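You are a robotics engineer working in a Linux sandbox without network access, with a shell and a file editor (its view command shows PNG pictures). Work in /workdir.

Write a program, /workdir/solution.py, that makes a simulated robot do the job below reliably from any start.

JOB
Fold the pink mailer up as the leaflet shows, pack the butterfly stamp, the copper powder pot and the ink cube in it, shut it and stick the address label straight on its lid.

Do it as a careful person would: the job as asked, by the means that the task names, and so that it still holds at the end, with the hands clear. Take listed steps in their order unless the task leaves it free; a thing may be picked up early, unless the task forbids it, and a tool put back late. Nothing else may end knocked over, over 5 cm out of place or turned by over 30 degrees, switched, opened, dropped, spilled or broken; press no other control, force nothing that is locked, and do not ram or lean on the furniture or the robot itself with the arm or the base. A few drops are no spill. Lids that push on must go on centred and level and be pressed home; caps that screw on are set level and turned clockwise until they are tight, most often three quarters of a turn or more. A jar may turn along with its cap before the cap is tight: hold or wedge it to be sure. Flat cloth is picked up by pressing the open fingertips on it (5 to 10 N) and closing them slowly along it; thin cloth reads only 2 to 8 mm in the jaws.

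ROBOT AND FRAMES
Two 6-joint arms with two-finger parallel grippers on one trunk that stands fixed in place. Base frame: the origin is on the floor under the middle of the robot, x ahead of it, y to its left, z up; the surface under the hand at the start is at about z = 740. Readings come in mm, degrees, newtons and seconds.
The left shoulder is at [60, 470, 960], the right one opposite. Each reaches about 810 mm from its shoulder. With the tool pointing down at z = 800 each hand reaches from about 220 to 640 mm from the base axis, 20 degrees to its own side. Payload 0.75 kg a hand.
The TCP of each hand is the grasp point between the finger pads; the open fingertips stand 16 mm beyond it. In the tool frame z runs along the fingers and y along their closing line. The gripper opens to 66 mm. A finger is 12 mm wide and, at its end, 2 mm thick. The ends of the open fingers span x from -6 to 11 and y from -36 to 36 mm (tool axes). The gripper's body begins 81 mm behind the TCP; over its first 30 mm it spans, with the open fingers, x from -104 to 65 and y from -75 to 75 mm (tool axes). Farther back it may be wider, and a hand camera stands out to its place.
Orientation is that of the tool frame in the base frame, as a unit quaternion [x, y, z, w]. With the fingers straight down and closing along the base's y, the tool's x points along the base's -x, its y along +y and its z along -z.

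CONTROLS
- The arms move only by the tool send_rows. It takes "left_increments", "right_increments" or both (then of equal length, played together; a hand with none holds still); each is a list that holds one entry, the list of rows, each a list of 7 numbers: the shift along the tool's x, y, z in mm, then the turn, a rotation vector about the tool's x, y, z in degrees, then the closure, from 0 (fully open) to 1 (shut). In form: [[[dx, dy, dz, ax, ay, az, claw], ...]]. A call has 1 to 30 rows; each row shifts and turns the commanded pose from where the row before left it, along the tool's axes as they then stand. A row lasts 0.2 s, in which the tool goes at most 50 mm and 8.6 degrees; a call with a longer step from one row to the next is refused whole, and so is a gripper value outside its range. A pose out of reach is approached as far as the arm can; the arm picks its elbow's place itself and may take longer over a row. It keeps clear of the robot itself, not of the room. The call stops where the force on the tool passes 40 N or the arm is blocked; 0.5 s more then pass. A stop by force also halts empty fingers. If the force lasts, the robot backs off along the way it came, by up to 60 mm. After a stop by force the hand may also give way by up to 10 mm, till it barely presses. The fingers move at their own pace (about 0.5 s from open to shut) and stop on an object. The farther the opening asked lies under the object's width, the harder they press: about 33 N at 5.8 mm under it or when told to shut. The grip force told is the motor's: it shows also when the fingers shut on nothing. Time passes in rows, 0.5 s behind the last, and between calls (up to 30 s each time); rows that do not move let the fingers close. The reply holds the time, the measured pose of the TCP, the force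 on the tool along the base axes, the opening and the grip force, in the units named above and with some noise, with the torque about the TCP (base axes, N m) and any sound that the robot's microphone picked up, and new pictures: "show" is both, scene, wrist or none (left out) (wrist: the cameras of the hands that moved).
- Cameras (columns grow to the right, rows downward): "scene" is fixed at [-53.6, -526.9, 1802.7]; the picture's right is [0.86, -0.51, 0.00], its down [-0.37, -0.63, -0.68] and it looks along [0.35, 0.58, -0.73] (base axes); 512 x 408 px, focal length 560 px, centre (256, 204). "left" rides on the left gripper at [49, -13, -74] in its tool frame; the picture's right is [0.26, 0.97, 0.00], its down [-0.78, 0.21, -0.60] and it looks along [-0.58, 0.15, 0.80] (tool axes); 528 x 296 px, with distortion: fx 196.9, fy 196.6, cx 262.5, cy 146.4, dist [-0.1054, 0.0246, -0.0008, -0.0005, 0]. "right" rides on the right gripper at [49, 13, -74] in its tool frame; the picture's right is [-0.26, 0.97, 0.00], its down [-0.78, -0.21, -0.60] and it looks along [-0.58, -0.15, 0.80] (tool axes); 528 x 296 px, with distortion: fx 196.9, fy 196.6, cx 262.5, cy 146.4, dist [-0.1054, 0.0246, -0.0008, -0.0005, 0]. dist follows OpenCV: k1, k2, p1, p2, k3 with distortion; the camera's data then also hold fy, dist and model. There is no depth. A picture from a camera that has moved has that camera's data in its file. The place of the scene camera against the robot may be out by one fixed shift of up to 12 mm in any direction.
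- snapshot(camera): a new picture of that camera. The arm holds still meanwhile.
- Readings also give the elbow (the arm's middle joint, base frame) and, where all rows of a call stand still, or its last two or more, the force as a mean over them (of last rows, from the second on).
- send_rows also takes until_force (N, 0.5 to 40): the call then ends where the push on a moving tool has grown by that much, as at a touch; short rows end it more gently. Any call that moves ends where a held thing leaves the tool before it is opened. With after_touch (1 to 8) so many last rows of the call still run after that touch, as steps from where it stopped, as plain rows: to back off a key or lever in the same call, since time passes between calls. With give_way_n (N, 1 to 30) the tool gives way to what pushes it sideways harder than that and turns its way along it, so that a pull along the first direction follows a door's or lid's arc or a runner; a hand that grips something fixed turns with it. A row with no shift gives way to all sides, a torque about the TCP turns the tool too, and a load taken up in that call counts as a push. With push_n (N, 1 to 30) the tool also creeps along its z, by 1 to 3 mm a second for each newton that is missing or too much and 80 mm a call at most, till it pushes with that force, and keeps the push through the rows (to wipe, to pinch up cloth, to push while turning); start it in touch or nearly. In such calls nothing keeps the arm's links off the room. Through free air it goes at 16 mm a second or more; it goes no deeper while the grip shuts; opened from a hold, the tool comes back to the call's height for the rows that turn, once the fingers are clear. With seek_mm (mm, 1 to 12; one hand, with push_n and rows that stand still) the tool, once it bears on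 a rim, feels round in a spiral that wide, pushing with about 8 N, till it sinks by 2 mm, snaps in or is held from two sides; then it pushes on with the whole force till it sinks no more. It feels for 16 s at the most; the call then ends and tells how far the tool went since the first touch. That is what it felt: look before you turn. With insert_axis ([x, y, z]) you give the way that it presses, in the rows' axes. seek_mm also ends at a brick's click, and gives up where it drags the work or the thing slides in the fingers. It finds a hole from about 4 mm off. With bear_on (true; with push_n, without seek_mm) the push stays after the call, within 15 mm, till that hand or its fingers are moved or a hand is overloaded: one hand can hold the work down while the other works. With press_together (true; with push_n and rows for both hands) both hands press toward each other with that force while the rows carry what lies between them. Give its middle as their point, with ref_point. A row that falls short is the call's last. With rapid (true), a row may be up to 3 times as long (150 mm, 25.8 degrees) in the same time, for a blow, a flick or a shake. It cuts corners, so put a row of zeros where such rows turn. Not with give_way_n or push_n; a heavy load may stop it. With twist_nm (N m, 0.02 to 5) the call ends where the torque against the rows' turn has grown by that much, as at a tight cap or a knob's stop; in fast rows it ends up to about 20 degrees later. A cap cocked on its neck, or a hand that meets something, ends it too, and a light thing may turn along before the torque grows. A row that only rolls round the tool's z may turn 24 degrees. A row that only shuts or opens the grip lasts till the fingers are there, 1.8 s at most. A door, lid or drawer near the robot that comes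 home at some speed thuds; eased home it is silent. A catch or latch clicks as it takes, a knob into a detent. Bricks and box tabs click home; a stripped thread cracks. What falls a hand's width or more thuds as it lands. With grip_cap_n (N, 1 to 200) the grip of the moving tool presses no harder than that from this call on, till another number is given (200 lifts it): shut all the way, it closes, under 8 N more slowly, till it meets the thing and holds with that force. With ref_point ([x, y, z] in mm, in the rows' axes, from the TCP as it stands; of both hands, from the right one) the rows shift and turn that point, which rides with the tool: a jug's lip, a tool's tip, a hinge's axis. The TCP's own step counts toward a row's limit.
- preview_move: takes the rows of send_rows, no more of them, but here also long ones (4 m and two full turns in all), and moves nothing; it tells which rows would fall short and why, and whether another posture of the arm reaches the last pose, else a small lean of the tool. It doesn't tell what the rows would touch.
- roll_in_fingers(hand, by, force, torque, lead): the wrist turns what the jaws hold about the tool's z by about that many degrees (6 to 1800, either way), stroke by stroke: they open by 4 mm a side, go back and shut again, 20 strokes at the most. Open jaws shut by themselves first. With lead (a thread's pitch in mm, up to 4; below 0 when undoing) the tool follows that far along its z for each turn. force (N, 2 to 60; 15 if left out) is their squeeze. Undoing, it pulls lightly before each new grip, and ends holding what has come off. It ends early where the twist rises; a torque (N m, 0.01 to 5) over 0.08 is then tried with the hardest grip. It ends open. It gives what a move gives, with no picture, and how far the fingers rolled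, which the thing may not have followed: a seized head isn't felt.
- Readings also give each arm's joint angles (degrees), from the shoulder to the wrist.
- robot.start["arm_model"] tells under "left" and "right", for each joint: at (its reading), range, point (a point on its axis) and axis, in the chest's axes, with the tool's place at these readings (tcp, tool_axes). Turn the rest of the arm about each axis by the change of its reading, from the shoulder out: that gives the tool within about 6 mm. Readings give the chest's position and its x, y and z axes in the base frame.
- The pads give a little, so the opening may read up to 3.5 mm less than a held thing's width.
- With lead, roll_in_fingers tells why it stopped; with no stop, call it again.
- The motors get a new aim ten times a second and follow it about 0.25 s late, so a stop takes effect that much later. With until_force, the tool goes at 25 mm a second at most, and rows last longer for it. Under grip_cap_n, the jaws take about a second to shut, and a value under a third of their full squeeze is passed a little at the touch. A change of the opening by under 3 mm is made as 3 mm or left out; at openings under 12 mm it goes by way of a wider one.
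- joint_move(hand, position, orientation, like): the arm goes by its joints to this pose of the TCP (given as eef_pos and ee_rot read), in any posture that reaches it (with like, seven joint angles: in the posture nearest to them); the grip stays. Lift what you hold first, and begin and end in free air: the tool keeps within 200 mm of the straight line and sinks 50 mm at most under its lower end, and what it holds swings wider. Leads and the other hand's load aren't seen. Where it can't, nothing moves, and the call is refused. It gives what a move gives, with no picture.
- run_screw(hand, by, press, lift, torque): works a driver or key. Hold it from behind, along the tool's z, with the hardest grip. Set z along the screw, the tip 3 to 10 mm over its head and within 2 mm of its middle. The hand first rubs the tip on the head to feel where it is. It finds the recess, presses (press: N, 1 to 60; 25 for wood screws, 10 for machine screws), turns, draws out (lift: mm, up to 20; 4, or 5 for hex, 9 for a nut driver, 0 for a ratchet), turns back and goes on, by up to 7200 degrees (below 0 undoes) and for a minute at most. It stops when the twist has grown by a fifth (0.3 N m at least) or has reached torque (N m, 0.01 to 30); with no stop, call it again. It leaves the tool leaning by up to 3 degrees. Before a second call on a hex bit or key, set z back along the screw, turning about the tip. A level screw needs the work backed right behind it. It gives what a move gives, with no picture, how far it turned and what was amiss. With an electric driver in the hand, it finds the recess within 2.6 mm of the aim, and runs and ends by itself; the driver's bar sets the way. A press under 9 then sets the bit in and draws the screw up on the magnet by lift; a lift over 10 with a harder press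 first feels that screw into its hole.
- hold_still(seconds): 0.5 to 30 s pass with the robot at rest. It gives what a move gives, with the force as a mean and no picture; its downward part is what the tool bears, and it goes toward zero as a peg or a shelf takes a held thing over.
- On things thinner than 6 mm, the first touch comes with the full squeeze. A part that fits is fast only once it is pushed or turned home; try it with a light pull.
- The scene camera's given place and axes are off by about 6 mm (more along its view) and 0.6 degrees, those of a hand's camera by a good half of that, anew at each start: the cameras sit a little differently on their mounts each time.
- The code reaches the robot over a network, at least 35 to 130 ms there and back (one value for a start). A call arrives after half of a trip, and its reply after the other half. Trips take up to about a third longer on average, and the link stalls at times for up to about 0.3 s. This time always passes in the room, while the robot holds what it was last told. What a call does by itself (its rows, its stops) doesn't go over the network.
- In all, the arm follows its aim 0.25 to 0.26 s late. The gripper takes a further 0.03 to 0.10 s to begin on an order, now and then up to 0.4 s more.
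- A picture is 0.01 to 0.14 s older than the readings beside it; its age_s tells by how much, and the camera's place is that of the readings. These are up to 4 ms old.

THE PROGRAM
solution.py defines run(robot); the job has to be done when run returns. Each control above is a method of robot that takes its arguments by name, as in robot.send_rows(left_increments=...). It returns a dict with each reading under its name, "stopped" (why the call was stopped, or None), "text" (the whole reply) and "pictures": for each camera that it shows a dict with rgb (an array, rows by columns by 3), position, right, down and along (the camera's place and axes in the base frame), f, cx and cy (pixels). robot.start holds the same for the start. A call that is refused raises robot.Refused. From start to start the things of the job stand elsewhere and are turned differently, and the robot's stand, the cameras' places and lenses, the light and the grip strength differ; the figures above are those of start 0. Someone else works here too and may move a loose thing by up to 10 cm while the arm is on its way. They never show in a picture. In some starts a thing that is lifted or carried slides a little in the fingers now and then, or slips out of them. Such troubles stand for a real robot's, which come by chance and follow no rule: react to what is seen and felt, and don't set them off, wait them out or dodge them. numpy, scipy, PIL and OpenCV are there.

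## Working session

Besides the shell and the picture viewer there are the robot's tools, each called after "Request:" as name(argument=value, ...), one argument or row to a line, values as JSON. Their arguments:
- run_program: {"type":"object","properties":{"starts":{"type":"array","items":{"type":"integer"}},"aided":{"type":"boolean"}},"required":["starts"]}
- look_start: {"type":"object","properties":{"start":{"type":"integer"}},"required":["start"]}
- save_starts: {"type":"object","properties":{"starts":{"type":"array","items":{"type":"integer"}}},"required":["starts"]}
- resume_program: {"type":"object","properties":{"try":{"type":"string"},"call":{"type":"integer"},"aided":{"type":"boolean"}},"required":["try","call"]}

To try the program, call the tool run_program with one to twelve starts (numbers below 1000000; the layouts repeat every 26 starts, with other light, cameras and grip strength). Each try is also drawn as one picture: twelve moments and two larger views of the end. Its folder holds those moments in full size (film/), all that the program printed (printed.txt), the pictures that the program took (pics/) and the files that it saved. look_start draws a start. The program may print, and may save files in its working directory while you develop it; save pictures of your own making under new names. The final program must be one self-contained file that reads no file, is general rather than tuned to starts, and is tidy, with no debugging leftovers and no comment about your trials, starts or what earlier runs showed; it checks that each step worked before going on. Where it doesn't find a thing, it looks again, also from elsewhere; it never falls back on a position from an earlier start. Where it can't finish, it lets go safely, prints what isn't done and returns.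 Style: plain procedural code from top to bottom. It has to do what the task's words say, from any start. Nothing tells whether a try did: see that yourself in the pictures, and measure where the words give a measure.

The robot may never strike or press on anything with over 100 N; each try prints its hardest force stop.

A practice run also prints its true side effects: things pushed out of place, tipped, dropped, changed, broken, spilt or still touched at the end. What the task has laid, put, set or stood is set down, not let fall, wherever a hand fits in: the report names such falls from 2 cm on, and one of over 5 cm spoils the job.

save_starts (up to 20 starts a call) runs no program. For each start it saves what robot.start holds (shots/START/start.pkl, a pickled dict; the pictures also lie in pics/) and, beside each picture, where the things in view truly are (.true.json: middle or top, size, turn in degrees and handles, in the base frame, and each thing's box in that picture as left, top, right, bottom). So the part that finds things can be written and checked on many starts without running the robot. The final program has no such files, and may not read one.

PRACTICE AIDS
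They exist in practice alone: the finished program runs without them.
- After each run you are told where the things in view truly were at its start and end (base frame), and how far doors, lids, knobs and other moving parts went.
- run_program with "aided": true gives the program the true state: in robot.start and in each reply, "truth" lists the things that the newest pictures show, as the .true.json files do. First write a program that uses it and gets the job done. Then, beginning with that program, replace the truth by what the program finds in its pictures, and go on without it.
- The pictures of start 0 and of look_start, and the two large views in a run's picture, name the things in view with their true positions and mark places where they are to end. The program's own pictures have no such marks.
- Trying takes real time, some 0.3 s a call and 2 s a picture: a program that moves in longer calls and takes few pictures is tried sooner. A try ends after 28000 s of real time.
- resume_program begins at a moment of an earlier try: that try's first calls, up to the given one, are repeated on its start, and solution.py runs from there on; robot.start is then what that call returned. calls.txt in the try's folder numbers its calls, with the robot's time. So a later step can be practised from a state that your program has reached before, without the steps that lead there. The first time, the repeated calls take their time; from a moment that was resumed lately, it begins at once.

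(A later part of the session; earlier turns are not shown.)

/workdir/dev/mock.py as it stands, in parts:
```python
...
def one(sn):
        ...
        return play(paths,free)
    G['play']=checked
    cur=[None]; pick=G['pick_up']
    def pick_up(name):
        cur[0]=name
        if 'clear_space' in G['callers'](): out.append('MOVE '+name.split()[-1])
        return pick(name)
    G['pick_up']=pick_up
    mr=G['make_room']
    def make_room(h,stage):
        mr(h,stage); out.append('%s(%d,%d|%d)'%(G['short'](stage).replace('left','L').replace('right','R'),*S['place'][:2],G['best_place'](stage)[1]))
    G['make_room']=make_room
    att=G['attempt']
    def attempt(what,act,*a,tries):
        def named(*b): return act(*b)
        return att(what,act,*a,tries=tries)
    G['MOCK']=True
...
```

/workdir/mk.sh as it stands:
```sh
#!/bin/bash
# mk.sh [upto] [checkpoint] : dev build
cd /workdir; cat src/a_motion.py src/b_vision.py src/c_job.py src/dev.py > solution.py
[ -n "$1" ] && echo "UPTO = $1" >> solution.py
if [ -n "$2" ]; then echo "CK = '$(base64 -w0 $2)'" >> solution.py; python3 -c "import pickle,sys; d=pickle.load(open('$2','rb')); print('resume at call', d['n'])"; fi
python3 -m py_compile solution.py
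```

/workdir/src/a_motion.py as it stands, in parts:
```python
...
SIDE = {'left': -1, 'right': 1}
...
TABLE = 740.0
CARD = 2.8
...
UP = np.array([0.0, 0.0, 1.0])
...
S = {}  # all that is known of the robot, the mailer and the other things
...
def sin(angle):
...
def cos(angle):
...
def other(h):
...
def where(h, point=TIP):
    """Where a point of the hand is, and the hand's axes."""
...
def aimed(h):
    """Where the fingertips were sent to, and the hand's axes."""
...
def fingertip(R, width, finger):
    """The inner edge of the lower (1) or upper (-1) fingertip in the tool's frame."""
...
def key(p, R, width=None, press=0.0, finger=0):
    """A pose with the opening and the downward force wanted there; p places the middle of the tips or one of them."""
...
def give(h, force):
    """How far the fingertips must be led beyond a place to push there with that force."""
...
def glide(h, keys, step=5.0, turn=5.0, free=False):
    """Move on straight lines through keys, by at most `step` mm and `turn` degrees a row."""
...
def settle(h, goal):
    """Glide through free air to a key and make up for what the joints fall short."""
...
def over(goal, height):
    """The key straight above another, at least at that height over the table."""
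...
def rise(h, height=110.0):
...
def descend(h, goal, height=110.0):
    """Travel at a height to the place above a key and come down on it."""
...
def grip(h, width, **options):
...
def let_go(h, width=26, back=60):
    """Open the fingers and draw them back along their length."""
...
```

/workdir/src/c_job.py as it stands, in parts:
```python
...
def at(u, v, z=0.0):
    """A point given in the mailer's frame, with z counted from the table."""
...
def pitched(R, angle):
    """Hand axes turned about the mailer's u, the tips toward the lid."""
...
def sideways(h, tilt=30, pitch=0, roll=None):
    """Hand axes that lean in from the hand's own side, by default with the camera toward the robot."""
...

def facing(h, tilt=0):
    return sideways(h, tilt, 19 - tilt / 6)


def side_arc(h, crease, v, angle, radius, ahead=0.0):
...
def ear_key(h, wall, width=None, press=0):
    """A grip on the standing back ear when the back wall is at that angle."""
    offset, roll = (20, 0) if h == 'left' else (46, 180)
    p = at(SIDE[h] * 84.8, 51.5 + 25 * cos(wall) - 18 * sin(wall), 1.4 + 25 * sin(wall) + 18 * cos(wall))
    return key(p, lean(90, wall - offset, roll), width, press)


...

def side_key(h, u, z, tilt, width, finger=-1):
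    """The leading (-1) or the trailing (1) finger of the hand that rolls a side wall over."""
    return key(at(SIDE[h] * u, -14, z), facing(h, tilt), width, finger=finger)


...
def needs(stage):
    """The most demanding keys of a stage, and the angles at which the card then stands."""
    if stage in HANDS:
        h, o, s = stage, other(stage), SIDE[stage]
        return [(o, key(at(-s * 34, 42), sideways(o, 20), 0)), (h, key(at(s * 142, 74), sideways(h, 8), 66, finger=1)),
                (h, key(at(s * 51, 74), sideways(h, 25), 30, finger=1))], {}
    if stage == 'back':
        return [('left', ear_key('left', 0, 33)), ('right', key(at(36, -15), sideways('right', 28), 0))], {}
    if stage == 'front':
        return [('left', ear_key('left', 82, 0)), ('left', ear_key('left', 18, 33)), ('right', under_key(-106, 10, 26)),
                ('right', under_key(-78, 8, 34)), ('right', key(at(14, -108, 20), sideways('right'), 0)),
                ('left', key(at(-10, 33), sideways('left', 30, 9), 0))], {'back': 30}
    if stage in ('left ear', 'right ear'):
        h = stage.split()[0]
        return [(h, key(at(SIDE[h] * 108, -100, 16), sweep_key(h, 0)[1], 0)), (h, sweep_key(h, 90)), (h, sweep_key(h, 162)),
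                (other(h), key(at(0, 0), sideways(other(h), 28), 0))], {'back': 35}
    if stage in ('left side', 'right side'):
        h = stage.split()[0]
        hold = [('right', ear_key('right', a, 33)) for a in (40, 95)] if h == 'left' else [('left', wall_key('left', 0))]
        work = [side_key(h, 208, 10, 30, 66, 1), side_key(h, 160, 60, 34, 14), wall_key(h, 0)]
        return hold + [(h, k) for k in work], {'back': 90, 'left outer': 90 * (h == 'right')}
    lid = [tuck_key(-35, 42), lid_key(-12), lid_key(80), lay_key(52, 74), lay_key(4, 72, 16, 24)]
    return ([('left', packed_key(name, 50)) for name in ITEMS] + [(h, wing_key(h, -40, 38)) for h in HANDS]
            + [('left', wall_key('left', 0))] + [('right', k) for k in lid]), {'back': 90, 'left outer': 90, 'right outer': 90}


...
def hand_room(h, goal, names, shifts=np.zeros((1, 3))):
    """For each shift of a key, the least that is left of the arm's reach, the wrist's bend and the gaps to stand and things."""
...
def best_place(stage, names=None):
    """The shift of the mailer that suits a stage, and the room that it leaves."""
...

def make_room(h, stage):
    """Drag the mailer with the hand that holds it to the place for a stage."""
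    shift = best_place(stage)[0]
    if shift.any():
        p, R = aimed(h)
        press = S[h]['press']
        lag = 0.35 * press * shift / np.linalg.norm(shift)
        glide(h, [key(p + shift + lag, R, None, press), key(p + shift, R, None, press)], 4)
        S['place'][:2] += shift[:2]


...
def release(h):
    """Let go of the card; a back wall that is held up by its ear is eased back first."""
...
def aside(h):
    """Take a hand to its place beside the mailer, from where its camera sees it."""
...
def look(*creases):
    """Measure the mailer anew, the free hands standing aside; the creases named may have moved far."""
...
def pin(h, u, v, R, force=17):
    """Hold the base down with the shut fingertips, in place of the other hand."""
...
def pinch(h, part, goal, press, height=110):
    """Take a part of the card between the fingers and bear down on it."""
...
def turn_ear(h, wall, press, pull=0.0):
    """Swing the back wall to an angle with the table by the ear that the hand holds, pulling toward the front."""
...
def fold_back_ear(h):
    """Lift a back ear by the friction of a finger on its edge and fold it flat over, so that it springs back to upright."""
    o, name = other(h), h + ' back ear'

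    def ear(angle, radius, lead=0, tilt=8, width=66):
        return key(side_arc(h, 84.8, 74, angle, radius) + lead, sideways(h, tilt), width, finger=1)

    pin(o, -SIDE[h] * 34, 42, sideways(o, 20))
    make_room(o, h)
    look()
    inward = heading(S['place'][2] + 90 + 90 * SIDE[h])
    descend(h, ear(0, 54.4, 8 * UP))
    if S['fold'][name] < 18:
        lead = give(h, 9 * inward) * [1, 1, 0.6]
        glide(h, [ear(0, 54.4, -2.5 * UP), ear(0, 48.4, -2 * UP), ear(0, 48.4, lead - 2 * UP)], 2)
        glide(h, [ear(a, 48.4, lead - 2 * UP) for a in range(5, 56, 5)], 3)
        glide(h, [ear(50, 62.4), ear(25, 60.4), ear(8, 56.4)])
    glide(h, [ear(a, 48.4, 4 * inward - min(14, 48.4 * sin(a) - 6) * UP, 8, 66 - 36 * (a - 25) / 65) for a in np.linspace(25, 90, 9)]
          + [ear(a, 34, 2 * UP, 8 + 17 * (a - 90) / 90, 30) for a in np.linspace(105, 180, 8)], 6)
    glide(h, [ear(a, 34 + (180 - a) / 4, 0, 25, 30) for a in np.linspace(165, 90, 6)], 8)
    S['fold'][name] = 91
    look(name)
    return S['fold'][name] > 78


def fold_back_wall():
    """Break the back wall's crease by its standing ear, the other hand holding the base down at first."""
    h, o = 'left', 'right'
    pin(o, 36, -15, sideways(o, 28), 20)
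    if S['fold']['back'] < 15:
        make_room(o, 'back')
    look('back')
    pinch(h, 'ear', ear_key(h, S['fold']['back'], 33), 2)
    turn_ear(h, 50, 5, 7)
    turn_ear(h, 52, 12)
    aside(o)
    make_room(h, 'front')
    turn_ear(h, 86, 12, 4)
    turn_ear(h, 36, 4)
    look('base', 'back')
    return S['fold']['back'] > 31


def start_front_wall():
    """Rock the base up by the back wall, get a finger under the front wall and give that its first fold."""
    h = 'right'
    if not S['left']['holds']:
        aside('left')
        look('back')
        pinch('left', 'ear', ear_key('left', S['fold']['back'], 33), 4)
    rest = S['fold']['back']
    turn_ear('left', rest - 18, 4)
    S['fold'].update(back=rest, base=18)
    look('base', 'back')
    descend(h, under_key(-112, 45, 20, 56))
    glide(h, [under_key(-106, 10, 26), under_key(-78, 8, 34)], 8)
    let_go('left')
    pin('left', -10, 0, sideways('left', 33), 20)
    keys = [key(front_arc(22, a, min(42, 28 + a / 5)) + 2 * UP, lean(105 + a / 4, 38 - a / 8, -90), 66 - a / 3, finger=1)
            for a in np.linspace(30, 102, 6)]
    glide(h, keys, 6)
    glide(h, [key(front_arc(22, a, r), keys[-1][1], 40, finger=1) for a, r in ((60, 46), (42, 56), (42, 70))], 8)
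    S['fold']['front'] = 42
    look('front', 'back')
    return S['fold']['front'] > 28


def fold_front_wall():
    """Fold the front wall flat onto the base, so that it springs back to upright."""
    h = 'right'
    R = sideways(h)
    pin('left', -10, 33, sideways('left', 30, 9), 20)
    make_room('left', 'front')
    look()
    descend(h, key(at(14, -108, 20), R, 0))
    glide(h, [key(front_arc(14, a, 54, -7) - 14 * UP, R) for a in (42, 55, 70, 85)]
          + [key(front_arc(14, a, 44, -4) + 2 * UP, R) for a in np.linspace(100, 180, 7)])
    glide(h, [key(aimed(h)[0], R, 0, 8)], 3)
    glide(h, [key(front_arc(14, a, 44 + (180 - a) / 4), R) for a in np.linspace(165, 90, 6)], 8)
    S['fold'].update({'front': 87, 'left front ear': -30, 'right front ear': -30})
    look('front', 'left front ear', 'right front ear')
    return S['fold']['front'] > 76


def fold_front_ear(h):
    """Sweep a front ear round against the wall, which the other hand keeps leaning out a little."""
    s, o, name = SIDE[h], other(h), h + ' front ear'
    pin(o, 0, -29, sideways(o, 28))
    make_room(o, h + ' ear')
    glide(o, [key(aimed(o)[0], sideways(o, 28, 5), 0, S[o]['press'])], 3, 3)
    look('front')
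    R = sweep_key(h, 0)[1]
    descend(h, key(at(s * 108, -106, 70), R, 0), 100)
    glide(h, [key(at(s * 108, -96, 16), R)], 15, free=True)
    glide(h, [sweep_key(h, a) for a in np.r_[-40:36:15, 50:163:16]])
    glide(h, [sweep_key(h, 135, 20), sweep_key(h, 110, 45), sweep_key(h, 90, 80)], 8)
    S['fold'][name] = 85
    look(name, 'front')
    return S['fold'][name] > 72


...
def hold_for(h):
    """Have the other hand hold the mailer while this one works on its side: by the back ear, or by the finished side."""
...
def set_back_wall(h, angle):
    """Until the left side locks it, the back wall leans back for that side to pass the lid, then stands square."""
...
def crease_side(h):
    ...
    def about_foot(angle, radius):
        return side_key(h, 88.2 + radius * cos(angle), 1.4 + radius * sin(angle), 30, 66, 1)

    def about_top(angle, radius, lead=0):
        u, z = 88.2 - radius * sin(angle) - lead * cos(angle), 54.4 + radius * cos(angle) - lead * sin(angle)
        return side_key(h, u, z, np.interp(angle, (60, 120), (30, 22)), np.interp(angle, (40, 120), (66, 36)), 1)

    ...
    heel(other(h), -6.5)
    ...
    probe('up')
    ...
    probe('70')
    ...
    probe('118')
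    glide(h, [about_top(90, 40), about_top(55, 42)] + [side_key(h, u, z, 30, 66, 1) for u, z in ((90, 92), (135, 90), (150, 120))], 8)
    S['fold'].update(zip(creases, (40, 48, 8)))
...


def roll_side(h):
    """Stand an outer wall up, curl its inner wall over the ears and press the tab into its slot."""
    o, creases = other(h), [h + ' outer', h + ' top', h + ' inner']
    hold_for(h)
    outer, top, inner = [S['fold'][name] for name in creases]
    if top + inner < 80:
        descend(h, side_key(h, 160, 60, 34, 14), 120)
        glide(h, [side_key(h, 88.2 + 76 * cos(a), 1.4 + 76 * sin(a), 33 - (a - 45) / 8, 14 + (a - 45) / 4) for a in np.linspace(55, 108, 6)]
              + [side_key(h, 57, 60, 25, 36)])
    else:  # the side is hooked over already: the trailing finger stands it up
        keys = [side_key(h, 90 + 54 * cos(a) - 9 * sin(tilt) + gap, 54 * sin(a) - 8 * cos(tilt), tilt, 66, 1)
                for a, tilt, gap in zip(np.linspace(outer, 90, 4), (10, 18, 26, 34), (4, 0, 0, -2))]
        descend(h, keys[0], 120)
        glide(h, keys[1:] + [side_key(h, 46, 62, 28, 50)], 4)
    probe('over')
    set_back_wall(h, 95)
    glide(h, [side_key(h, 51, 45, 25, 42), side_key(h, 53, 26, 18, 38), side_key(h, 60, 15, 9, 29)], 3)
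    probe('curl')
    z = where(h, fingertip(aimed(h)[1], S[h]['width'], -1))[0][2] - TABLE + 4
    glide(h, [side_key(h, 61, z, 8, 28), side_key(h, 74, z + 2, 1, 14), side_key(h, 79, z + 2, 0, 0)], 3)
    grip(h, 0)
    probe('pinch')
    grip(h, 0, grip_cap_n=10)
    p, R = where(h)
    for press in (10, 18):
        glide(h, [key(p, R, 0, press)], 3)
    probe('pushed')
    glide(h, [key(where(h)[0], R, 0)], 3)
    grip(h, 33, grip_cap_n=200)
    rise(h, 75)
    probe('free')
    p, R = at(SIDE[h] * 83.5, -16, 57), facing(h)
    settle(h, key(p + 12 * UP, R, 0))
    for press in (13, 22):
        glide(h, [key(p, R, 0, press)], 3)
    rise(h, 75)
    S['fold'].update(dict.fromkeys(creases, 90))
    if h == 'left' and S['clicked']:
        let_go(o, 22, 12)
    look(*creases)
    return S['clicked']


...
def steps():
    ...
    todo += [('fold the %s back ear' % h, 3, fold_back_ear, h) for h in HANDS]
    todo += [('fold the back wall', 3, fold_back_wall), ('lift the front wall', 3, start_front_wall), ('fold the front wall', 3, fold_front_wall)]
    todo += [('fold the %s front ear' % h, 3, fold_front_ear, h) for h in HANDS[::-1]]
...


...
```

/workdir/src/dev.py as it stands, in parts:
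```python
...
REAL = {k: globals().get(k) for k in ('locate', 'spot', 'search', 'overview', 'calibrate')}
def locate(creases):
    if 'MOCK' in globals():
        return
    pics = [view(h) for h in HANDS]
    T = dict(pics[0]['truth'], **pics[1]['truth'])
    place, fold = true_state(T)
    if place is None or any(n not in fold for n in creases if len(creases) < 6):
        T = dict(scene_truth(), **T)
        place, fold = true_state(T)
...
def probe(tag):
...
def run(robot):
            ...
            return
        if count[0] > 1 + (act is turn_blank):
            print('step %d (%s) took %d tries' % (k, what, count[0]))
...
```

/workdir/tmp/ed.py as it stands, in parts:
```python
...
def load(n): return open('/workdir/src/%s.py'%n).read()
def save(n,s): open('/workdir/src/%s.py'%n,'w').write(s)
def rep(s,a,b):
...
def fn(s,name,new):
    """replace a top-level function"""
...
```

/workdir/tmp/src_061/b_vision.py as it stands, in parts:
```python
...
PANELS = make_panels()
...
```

```bash
cd /workdir
cat tmp/ed.py; cp -r src tmp/src_062; python3 - <<'E'
import sys; sys.path.insert(0,'tmp')
from ed import *
s=load('c_job')
s=fn(s,'facing','''def facing(h, tilt=0):
    """Hand axes for work on a side, pitched so that the gripper's motor stays off the upright lid."""
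    return sideways(h, tilt, np.interp(tilt, (15, 30), (30, 14)))
''')
s=fn(s,'side_key','''def side_key(h, u, z, tilt, width, finger=-1):
    """The leading (-1) or the trailing (1) finger of the hand that rolls a side wall over."""
    return key(at(SIDE[h] * u, np.interp(z, (12, 28), (-6, -14)), z), facing(h, tilt), width, finger=finger)
''')
s=fn(s,'make_room','''def make_room(h, stage):
    """Drag the mailer with the hand that holds it to the place for a stage."""
    shift = best_place(stage)[0]
    if shift.any():
        p, R = aimed(h)
        lag = give(h, 3 * shift / np.linalg.norm(shift))
        glide(h, [key(p, R, None, 8), key(p + shift + lag, R, None, 8), key(p + shift, R, None, 8), key(p + shift, R, None, S[h]['press'])], 4)
        S['place'][:2] += shift[:2]
''')
s=fn(s,'fold_back_wall','''def fold_back_wall():
    """Break the back wall's crease by its standing ear: partly where the flat blank has room, then fully."""
    h, o = 'left', 'right'
    stage, angle = ('back', 64) if S['fold']['back'] < 19 else ('front', 88)
    pin(o, 45, -25, facing(o, 20), 18)
    make_room(o, stage)
    look('back')
    pinch(h, 'ear', ear_key(h, S['fold']['back'], 33), 1)
    turn_ear(h, angle, 2, 5)
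    probe('stroke')
    turn_ear(h, angle / 2 - 2, 1)
    S['fold']['back'] = angle / 2 - 5
    look('back')
    return S['fold']['back'] > 33
''')
s=rep(s,"""        look('back')
        pinch('left', 'ear', ear_key('left', S['fold']['back'], 33), 4)
""","XX") if False else s
s=rep(s,"""    if not S['left']['holds']:
        aside('left')
        look('back')
        pinch('left', 'ear', ear_key('left', S['fold']['back'], 33), 4)
    rest = S['fold']['back']
""","""    aside('left')
    look('base', 'back')
    rest = S['fold']['back']
    pinch('left', 'ear', ear_key('left', rest - S['fold']['base'], 33), 4)
    aside(h)
""")
s=rep(s,"""    turn_ear(h, angle / 2 - 2, 1)
    S['fold']['back'] = angle / 2 - 5
""","""    turn_ear(h, angle / 2 - 2, 1)
    aside(h)
    S['fold']['back'] = angle / 2 - 5
""")
s=rep(s,"('right', key(at(36, -15), sideways('right', 28), 0))], {}","('right', key(at(45, -25), facing('right', 20), 0))], {}")
s=rep(s,"for a in (40, 95)]","for a in (35, 95)]")
s=rep(s,"('fold the back wall', 3,","('fold the back wall', 4,")
s=rep(s,"1.4 + radius * sin(angle), 30, 66, 1)","1.4 + radius * sin(angle), np.interp(angle, (45, 88), (30, 18)), 66, 1)")
s=rep(s,"np.interp(angle, (60, 120), (30, 22)), np.interp","18, np.interp")
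s=rep(s,"""[side_key(h, u, z, 30, 66, 1) for u, z in""","""[side_key(h, u, z, 18, 66, 1) for u, z in""")
s=fn(s,'roll_side','''def roll_side(h):
    """Stand an outer wall up, curl its inner wall over the ears and press the tab into its slot."""
    o, creases = other(h), [h + ' outer', h + ' top', h + ' inner']
    hold_for(h)
    outer, top, inner = [S['fold'][name] for name in creases]
    if top + inner < 80:
        descend(h, side_key(h, 160, 60, 34, 14), 120)
        glide(h, [side_key(h, 88.2 + 76 * cos(a), 1.4 + 76 * sin(a), 33 - (a - 55) / 3.6, 14 + (a - 45) / 4) for a in np.linspace(55, 108, 6)]
              + [side_key(h, 57, 60, 17, 36)])
    else:  # the side is hooked over already: the trailing finger stands it up
        keys = [side_key(h, 90 + 54 * cos(a) - 9 * sin(tilt) + gap, 54 * sin(a) - 8 * cos(tilt), tilt, 66, 1)
                for a, tilt, gap in zip(np.linspace(outer, 90, 4), (10, 18, 26, 34), (8, 0, 0, -2))]
        descend(h, keys[0], 120)
        glide(h, keys[1:] + [side_key(h, 46, 62, 20, 50)], 4)
    probe('over')
    set_back_wall(h, 95)
    glide(h, [side_key(h, 51, 45, 15, 42), side_key(h, 52, 27, 7, 39), side_key(h, 57, 14, 0, 34), side_key(h, 61, 11, 0, 30)], 3)
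    probe('curl')
    for rock in (5, 9):  # leaning the hand lifts the inner wall, so that its tab can slide over the base
        z = where(h, fingertip(aimed(h)[1], S[h]['width'], -1))[0][2] - TABLE
        glide(h, [side_key(h, u, z + tilt / 4, tilt, width) for u, tilt, width in ((62, 0, 29), (71, 0.8 * rock, 17), (78, rock, 6), (80, 0, 0))], 2, 2)
        grip(h, 0)
        probe('pinch')
        if S[h]['width'] < 12:
            break
    grip(h, 0, grip_cap_n=10)
    p, R = where(h)
    for press in (10, 18):
        glide(h, [key(p, R, 0, press)], 3)
    probe('pushed')
    glide(h, [key(where(h)[0], R, 0)], 3)
    grip(h, 33, grip_cap_n=200)
    rise(h, 75)
    probe('free')
    p, R = at(SIDE[h] * 83.5, -16, 57), facing(h)
    settle(h, key(p + 12 * UP, R, 0))
    for press in (13, 22):
        glide(h, [key(p, R, 0, press)], 3)
    rise(h, 75)
    S['fold'].update(dict.fromkeys(creases, 90))
    if h == 'left' and S['clicked']:
        let_go(o, 22, 12)
    look(*creases)
    return S['clicked']
''')
save('c_job',s)
s=load('dev')
s=rep(s,"""    if place is None or any(n not in fold for n in creases if len(creases) < 6):
""","""    if place is None or any(n not in fold for n in PANELS if n != 'tuck' and 'wing' not in n) or any(n not in fold for n in creases):
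""")
s=rep(s,"1 + (act is turn_blank)","1 + (act in (turn_blank, fold_back_wall))")
save('dev',s)
E
./mk.sh && cat dev/mock.py | head -120
```

```text
import re
def load(n): return open('/workdir/src/%s.py'%n).read()
def save(n,s): open('/workdir/src/%s.py'%n,'w').write(s)
def rep(s,a,b):
    assert s.count(a)==1,(s.count(a),a); return s.replace(a,b)
def fn(s,name,new):
    """replace a top-level function"""
    m=re.search(r'^def %s\(.*?(?=^\S|\Z)'%name,s[:],re.S|re.M) 
    i=s.index('def %s('%name) if s.startswith('def %s('%name) else s.index('\ndef %s('%name)+1
    m=re.compile(r'^\S',re.M).search(s,s.index('\n',i)+1); j=m.start() if m else len(s)
    return s[:i]+(new.strip('\n')+'\n\n\n' if new.strip() else '')+s[j:]
"""Kinematic stand-in: python3 dev/mock.py START...; checks reach and clearances only."""
import sys, pickle, json, glob, numpy as np, os, cv2
from scipy.spatial.transform import Rotation
src=''.join(open('/workdir/src/%s.py'%n).read() for n in ('a_motion','b_vision','c_job','dev'))
V=int(os.environ.get('V',0))
def one(sn):
    start=pickle.load(open(f'/workdir/shots/{sn}/start.pkl','rb'))
    T={}
    for f in glob.glob(f'/workdir/shots/{sn}/pics/*.true.json'):
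        for t in json.load(open(f))['things']: T[t['name']]=t
    start['truth']=list(T.values())
    G={'__name__':'sol'}; exec(compile(src,'solution.py','exec'),G); S=G['S']
    GRID={}
    for n,(_,_,_,o) in G['PANELS'].items():
        o=np.array(o,np.float32); g=[(u,v,0) for u in np.arange(o[:,0].min(),o[:,0].max(),9) for v in np.arange(o[:,1].min(),o[:,1].max(),9) if cv2.pointPolygonTest(o,(float(u),float(v)),False)>0]
        GRID[n]=np.array(g+[(*p,0) for p in G['edge_points'](np.vstack([o,o[:1]]),6)[0]])
    out=[]; seenbad={}
    class R:
        Refused=RuntimeError
        def __init__(s): s.start=start; s.r=dict(start,text='t: 0 click'); s.n=0; s.pics=0
        def send_rows(s,**k):
            s.n+=1; r=dict(s.r)
            for h in ('left','right'):
                rows=k.get(h+'_increments')
                if not rows: continue
                assert len(rows[0])<=30
                for w in rows[0]: assert np.linalg.norm(w[:3])<=50 and np.linalg.norm(w[3:6])<=8.6 and 0<=w[6]<=1
                arm=S[h]; q=arm['aim']; p,Rm=G['fk'](arm,q)[:2]
                r[h+'_eef_pos']=list(p); r[h+'_ee_rot']=list(Rotation.from_matrix(Rm).as_quat()); r[h+'_joint angles']=list(np.insert(np.degrees(q),2,0))
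                by=G['callers'](); w=66*(1-rows[0][-1][6]); n=len(rows[0])
                if w<0.1 and ('pinch' in by or 'fold_wing' in by or 0<s.r[h+'_gripper_width']==2.5): w=2.5
                if w<0.1 and ('pick_up' in by and by.startswith('grip') or S['carrying'] and h=='left'): w=40
                r[h+'_gripper_width']=w
            r['t']+=0.2*n+0.5; s.r=r; return r
        def snapshot(s,camera): s.pics+=1; return dict(s.r,pictures=start['pictures'])
    play=G['play']
    def checked(paths,free=False):
        for h,path in paths.items():
            o=G['other'](h); worst={}
            po,Ro=G['fk'](S[o],S[o]['aim'])[:2]; Bo=G['hand_balls'](o,S[o]['opening']); Po=po+Bo[:,:3]@Ro.T
            frames=G['panel_frames'](S['fold'],S['place']) if 'place' in S and V>1 else {}; keep=[2,3]+list(range(6,18))
            by=G['callers']().replace('checked<','')
            last=S[h]['aim']
            for i,(q,w,_) in enumerate(path):
                if len(paths)>1: po,Ro=G['fk'](S[o],paths[o][i][0])[:2]; Po=po+Bo[:,:3]@Ro.T
                p,Rm=G['fk'](S[h],q)[:2]
                B=G['hand_balls'](h,w); P=p+B[:,:3]@Rm.T
                d={'stand':(np.hypot(np.maximum(P[:,0]-180,0),np.maximum(P[:,2]-833,0))-B[:,3]).min()-6,'table':(P[8:,2]-740-B[8:,3]).min(),
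                   'jump':25-np.degrees(np.abs(q-last).max()),'q6':175-abs(np.degrees(q[5]))}
                last=q
                d['other']=(np.linalg.norm(P[:,None]-Po,axis=2)-B[:,3:]-Bo[:,3]).min()
                if 'far' in S: d['leaflet']=(S['far']+15-(P[:,0]+B[:,3]-0.6*(P[:,2]-740)))[np.abs(P[:,1]-T['pink mailer']['centre'][1])<230].min(initial=99)
                for n in S['seen']:
                    if not(('pack' in by or 'clear_space' in by) and n==cur[0] or 'label' in by and n=='address label'): d[n.split()[-1]]=(G['gap'](P,[n])-B[:,3]).min()
                for n,(Q,t) in frames.items():
                    if n!='base': d[n]=(np.linalg.norm((GRID[n]@Q.T+t)[:,None]-P[keep],axis=2)-B[keep,3]).min()+3
                for k,v in d.items(): worst[k]=min(worst.get(k,99),v)
            if V and worst['jump']<3: print(by,np.degrees([S[h]['aim']]+[x[0] for x in path])[:,3:].round().tolist())
            for k,v in worst.items():
                if v<3 and not (k=='stamp' and v>-1):
                    kk=(by.split('<')[-1] if V else by.split('<')[-1].split(':')[0],h[0],k); seenbad[kk]=min(seenbad.get(kk,99),round(v))
        return play(paths,free)
    G['play']=checked
    cur=[None]; pick=G['pick_up']
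    def pick_up(name):
        cur[0]=name
        if 'clear_space' in G['callers'](): out.append('MOVE '+name.split()[-1])
        return pick(name)
    G['pick_up']=pick_up
    mr=G['make_room']
    def make_room(h,stage):
        mr(h,stage); out.append('%s(%d,%d|%d)'%(G['short'](stage).replace('left','L').replace('right','R'),*S['place'][:2],G['best_place'](stage)[1]))
    G['make_room']=make_room
    att=G['attempt']
    def attempt(what,act,*a,tries):
        def named(*b): return act(*b)
        return att(what,act,*a,tries=tries)
    G['MOCK']=True
    def callers():
        f,names=sys._getframe(1),[]
        while f:
            names.append('%s:%d'%(f.f_code.co_name,f.f_lineno) if f.f_back and f.f_back.f_code.co_name=='counted' else f.f_code.co_name); f=f.f_back
        return '<'.join(n for n in names[:names.index('counted')] if n not in ('take','play','g','checked','send_rows','<dictcomp>')) if 'counted' in names else ''
    G['callers']=callers
    rb=R(); G['print']=lambda *a: out.append('\n   !! '+' '.join(map(str,a))[:150]) if not a[0].startswith('ended') else None
    G['run'](rb)
    print('%2d'%sn,' '.join(out),'calls',rb.n,'t',round(rb.r['t']))
    if seenbad: print('     ',', '.join('%s %s %s %d'%(*k,v) for k,v in seenbad.items()))
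os.chdir('/workdir/tmp')
for a in sys.argv[1:]: one(int(a))
```

```bash
cd /workdir && sed -i "s/^def locate(creases):\n    if 'MOCK'/XX/" src/dev.py && python3 - <<'E'
import sys; sys.path.insert(0,'tmp')
from ed import *
s=load('dev')
s=rep(s,"""def locate(creases):
    if 'MOCK' in globals():
        return
""","""def locate(creases):
    if 'MOCK' in globals():
        S['fold']['back'] = max(S['fold']['back'], 36 * (S['fold']['back'] > 31))
        return
""")
save('dev',s)
E
(V=1 python3 dev/mock.py 14 7 16 > tmp/o1.txt & V=1 python3 dev/mock.py 0 5 13 > tmp/o2.txt; wait); cat tmp/o1.txt tmp/o2.txt | cut -c1-700
```

```text
14 L(333,-14|14) R(333,-14|14) B(325,5|12) F(395,5|14) F(395,5|14) Rear(395,5|14) Lear(395,5|14) Lside(395,-20|14) Rside(395,-20|18) tray(395,-10|14) calls 382 t 984
      fold_back_wall:1085 l table 1, crease_side:1215 l other 2, crease_side:1217 r other 2, roll_side:1242 l other -20, roll_side:1246 l other -16
 7 
   !! step 2 (turn the blank) took 6 tries L(266,-7|27) R(266,-7|26) B(315,-5|2) F(395,-5|13) F(395,-5|13) Rear(395,-5|14) Lear(395,-5|15) Lside(385,-10|16) Rside(385,-10|16) tray(395,-10|14) calls 423 t 1124
      fold_back_wall:1081 r stand -22, fold_back_wall:1082 r stand -22, fold_back_wall:1085 l table 1, crease_side:1215 l other 2, crease_side:1217 r other 2, roll_side:1242 l other -20, roll_side:1246 l other -16
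16 MOVE stamp L(285,-89|17) R(285,-89|17) 
   !! Trouble while trying to fold the back wall: the right hand cannot reach [ 259. -133.  744.] 
   !! Trouble while trying to fold the back wall: the right hand cannot reach [ 259. -133.  744.] 
   !! Trouble while trying to fold the back wall: the right hand cannot reach [ 259. -133.  744.] 
   !! Trouble while trying to fold the back wall: the right hand cannot reach [ 259. -133.  744.] 
   !! FAILED step 5 could not fold the back wall at call 104: [285. -89. -92.] Lbe=91 Rbe=91 calls 92 t 256
      fold_back_wall:1081 r stand -22,  r stand -22
glide<fold_front_ear:1145 [[-70.0, 14.0, 121.0], [-69.0, 14.0, 119.0], [-68.0, 13.0, 117.0], [-67.0, 13.0, 116.0], [-66.0, 13.0, 114.0], [-65.0, 13.0, 112.0], [-65.0, 12.0, 111.0], [-64.0, 12.0, 109.0], [-63.0, 12.0, 107.0], [-62.0, 12.0, 105.0], [-60.0, 12.0, 103.0], [-58.0, 12.0, 100.0], [-49.0, 11.0, 90.0], [-41.0, 8.0, 80.0], [-32.0, 8.0, 70.0], [24.0, 13.0, 13.0], [35.0, 16.0, 1.0], [41.0, 20.0, -5.0], [45.0, 24.0, -9.0], [47.0, 27.0, -10.0], [45.0, 30.0, -7.0], [43.0, 32.0, -4.0], [42.0, 34.0, -2.0], [42.0, 36.0, -1.0], [41.0, 38.0, 1.0], [41.0, 40.0, 2.0], [41.0, 42.0, 3.0], [41.0, 42.0, 4.0], [42.0, 42.0, 4.0]]
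glide<roll_side:1233 [[95.0, 22.0, -62.0], [94.0, 21.0, -61.0], [94.0, 21.0, -59.0], [93.0, 20.0, -58.0], [92.0, 19.0, -56.0], [91.0, 19.0, -54.0], [89.0, 18.0, -51.0], [83.0, 17.0, -44.0], [76.0, 15.0, -35.0], [70.0, 14.0, -29.0], [64.0, 12.0, -22.0], [56.0, 10.0, -13.0], [47.0, 8.0, -3.0], [38.0, 7.0, 6.0], [30.0, 7.0, 15.0], [21.0, 6.0, 25.0], [13.0, 7.0, 34.0], [4.0, 8.0, 43.0], [-45.0, 12.0, 93.0], [-50.0, 14.0, 99.0], [-54.0, 14.0, 103.0], [-58.0, 15.0, 107.0], [-61.0, 15.0, 111.0]]
 0 L(325,115|16) R(325,115|16) B(325,115|16) F(390,120|9) F(390,120|9) Rear(395,130|15) Lear(385,110|5) Lside(345,40|9) Rside(345,40|11) tray(385,45|1) calls 388 t 1013
      fold_back_wall:1085 l table 1, fold_front_ear:1145 l jump -32, crease_side:1215 l other 2, crease_side:1217 r other 2, roll_side:1233 l jump -25, roll_side:1242 l other -20, roll_side:1246 l other -16, roll_side:1267 r stand 1, roll_side:1268 r stand 1, stick_label:1407 r q6 0
 5 L(389,17|10) R(389,17|10) B(365,35|10) F(395,25|14) F(395,25|14) Rear(395,25|14) Lear(395,25|14) Lside(380,-5|14) Rside(380,-5|13) tray(395,-5|15) calls 370 t 952
      fold_back_wall:1085 l table 1, crease_side:1215 l other 2, crease_side:1217 r other 2, roll_side:1242 l other -20, roll_side:1246 l other -16
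glide<roll_side:1233 [[92.0, 21.0, -57.0], [91.0, 20.0, -55.0], [90.0, 19.0, -53.0], [89.0, 19.0, -52.0], [88.0, 18.0, -50.0], [87.0, 18.0, -48.0], [84.0, 17.0, -44.0], [77.0, 16.0, -36.0], [69.0, 15.0, -27.0], [62.0, 14.0, -20.0], [55.0, 12.0, -12.0], [47.0, 11.0, -3.0], [38.0, 9.0, 7.0], [29.0, 9.0, 16.0], [21.0, 9.0, 25.0], [12.0, 9.0, 34.0], [4.0, 10.0, 44.0], [-32.0, 12.0, 80.0], [-39.0, 14.0, 87.0], [-44.0, 16.0, 93.0], [-48.0, 16.0, 97.0], [-51.0, 16.0, 100.0], [-54.0, 16.0, 104.0]]
13 L(350,60|15) R(350,60|15) B(350,60|15) F(395,60|14) F(395,60|14) Rear(395,60|15) Lear(395,60|15) Lside(355,20|16) Rside(355,20|13) tray(395,15|15) calls 381 t 991
      fold_back_wall:1085 l table 1, crease_side:1215 l other 2, crease_side:1217 r other 2, roll_side:1233 l jump -11, roll_side:1242 l other -20, roll_side:1246 l other -16
```

```bash
cd /workdir && python3 - <<'E'
import sys; sys.path.insert(0,'tmp')
from ed import *
s=load('c_job')
s=rep(s,"np.interp(z, (12, 28), (-6, -14)), z), facing(h, tilt), width","np.interp(z, (12, 28), (-6, -14)), z), facing(h, tilt + 0.3), width")
s=rep(s,"""    stage, angle = ('back', 64) if S['fold']['back'] < 19 else ('front', 88)
    pin(o, 45, -25, facing(o, 20), 18)
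""","""    stage, angle, R = ('back', 64, sideways(o, 28, 6)) if S['fold']['back'] < 19 else ('front', 87, facing(o, 16))
    pin(o, 55, -22, R, 18)
""")
s=rep(s,"('right', key(at(45, -25), facing('right', 20), 0))], {}","('right', key(at(55, -22), facing('right', 16), 0))], {}")
s=rep(s,"(20, 0) if h == 'left'","(22, 0) if h == 'left'")
s=rep(s,"np.interp(angle, (45, 88), (30, 18))","np.interp(angle, (45, 88), (30, 15))")
s=rep(s,"18, np.interp(angle, (40, 120), (66, 36)), 1)","15, np.interp(angle, (40, 70, 95), (66, 42, 10)), 1)")
s=rep(s,"[side_key(h, u, z, 18, 66, 1) for u, z in","[side_key(h, u, z, 15, 50, 1) for u, z in")
s=rep(s,"side_key(h, 160, 60, 34, 14), 120)","side_key(h, 160, 60, 15, 14), 130)")
s=rep(s,"33 - (a - 55) / 3.6, 14 + (a - 45) / 4)","15, 14 + (a - 45) / 4)")
s=rep(s,"side_key(h, 57, 60, 17, 36)","side_key(h, 57, 60, 15, 37)")
s=rep(s,"side_key(h, 160, 60, 34, 14), wall_key","side_key(h, 160, 60, 15, 14), wall_key")
save('c_job',s)
E
./mk.sh; (V=1 python3 dev/mock.py 14 7 16 > tmp/o1.txt & V=1 python3 dev/mock.py 0 5 13 > tmp/o2.txt; wait); cat tmp/o1.txt tmp/o2.txt | grep -v "^glide" | cut -c1-700
```

```text
14 L(333,-14|14) R(333,-14|14) B(325,5|15) F(395,5|14) F(395,5|14) Rear(395,5|14) Lear(395,5|14) Lside(380,-35|14) Rside(340,5|14) tray(395,5|15) calls 386 t 997
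      crease_side:1215 l other 0, crease_side:1215 r other 3
 7 
   !! step 2 (turn the blank) took 6 tries L(266,-7|27) R(266,-7|26) B(315,-5|2) F(395,0|13) F(395,0|13) Rear(395,0|14) Lear(395,0|15) Lside(380,-40|14) Rside(335,-10|13) tray(395,-10|14) calls 426 t 1136
      fold_back_wall:1081 r stand -14, fold_back_wall:1082 r stand -14, crease_side:1215 l other 0, crease_side:1213 r jump 3, crease_side:1215 r other 3
16 MOVE stamp L(285,-89|17) R(285,-89|17) B(315,-15|1) F(400,10|14) F(400,10|14) Rear(400,10|16) Lear(400,10|20) Lside(380,-50|13) Rside(345,-15|14) tray(395,-10|15) calls 392 t 994
      fold_back_wall:1081 r stand 2, fold_back_wall:1082 r stand 2, crease_side:1215 l other 0, crease_side:1213 r jump 3, crease_side:1215 r other 3
 0 L(325,115|16) R(325,115|16) B(325,115|15) F(390,120|9) F(390,120|9) Rear(395,130|15) Lear(385,110|5) Lside(345,40|9) Rside(345,40|11) tray(385,45|1) calls 388 t 1012
      fold_front_ear:1145 l jump -32, crease_side:1213 l jump 0, crease_side:1215 l other 0, roll_side:1267 r stand 1, roll_side:1268 r stand 1, crease_side:1215 r other 3, stick_label:1407 r q6 0
 5 L(389,17|10) R(389,17|10) B(365,35|6) F(395,25|14) F(395,25|14) Rear(395,25|14) Lear(395,25|14) Lside(380,-30|13) Rside(375,35|13) tray(395,15|14) calls 373 t 961
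      crease_side:1215 l other 0, crease_side:1215 r other 3
13 L(350,60|15) R(350,60|15) B(350,60|15) F(395,60|14) F(395,60|14) Rear(395,60|15) Lear(395,60|15) Lside(350,-15|13) Rside(350,-15|11) tray(395,-10|14) calls 383 t 994
      crease_side:1215 l other 0, crease_side:1215 r other 3
```

```bash
cd /workdir && python3 - <<'E'
import sys,re; sys.path.insert(0,'tmp')
from ed import *
s=load('c_job')
s=fn(s,'pin','''def pin(h, u, v, R, stage=None, force=18):
    """Hold the base down with the shut fingertips, in place of the other hand, and drag it to the place for a stage."""
    if S[other(h)]['press']:
        aside(other(h))
    release(h)
    height = 12 + 1.5 * (60 - v) * sin(S['fold']['base'])
    first = max((pitched(R, -a) for a in range(0, 31, 5)), key=lambda Q: min(hand_room(h, key(at(u, v), Q, 0), [])[0], 1))
    descend(h, key(at(u, v, height), first, 0), height + 2 if S[h]['press'] else 110)
    glide(h, [key(at(u, v, CARD), first), key(at(u, v, CARD), first, 0, 8)], 3)
    S['fold']['base'] = 0
    if stage:
        make_room(h, stage)
    glide(h, [key(aimed(h)[0], R, 0, 8), key(aimed(h)[0], R, 0, force)], 3, 3)
''')
s=fn(s,'make_room','''def make_room(h, stage):
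    """Drag the mailer with the hand that holds it to the place for a stage."""
    shift = best_place(stage)[0]
    if shift.any():
        p, R = aimed(h)
        lag = give(h, 3 * shift / np.linalg.norm(shift))
        glide(h, [key(p + shift + lag, R, None, 8), key(p + shift, R, None, 8)], 4)
        S['place'][:2] += shift[:2]
''')
s=rep(s,"""sideways(o, 20))
    make_room(o, h)
""","""sideways(o, 20), h)
""")
s=rep(s,"""    pin(o, 55, -22, R, 18)
    make_room(o, stage)
""","""    pin(o, 55, -22, R, stage)
""")
s=rep(s,"sideways('left', 33), 20)","sideways('left', 33), force=20)")
s=rep(s,"""sideways('left', 30, 9), 20)
    make_room('left', 'front')
""","""sideways('left', 30, 9), 'front', 20)
""")
s=rep(s,"""sideways(o, 28))
    make_room(o, h + ' ear')
""","""sideways(o, 28), h + ' ear')
""")
s=rep(s,"""sideways(o, 28))
        make_room(o, 'left side')
""","""sideways(o, 28), 'left side')
""")
save('c_job',s)
E
grep -n "pin(\|make_room(" src/c_job.py; ./mk.sh; python3 dev/mock.py 7 | cut -c1-600
```

```text
207:def make_room(h, stage):
249:def pin(h, u, v, R, stage=None, force=18):
260:        make_room(h, stage)
479:    pin(o, -SIDE[h] * 34, 42, sideways(o, 20), h)
500:    pin(o, 55, -22, R, stage)
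526:    pin('left', -10, 0, sideways('left', 33), force=20)
540:    pin('left', -10, 33, sideways('left', 30, 9), 'front', 20)
555:    pin(o, 0, -29, sideways(o, 28), h + ' ear')
572:    pin('right', 5, 5, sideways('right', 28))
587:        make_room(o, 'right side')
589:        pin(o, 5, 5, sideways(o, 28), 'left side')
694:    make_room(h, 'tray')
 7 
   !! step 2 (turn the blank) took 6 tries L(266,-7|27) R(266,-7|26) B(315,-5|2) F(395,0|13) F(395,0|13) Rear(395,0|14) Lear(395,0|15) Lside(380,-40|14) Rside(335,-10|13) tray(395,-10|14) calls 435 t 1142
      fold_back_wall r stand 2, crease_side l other 0, crease_side r jump 3, crease_side r other 3
```

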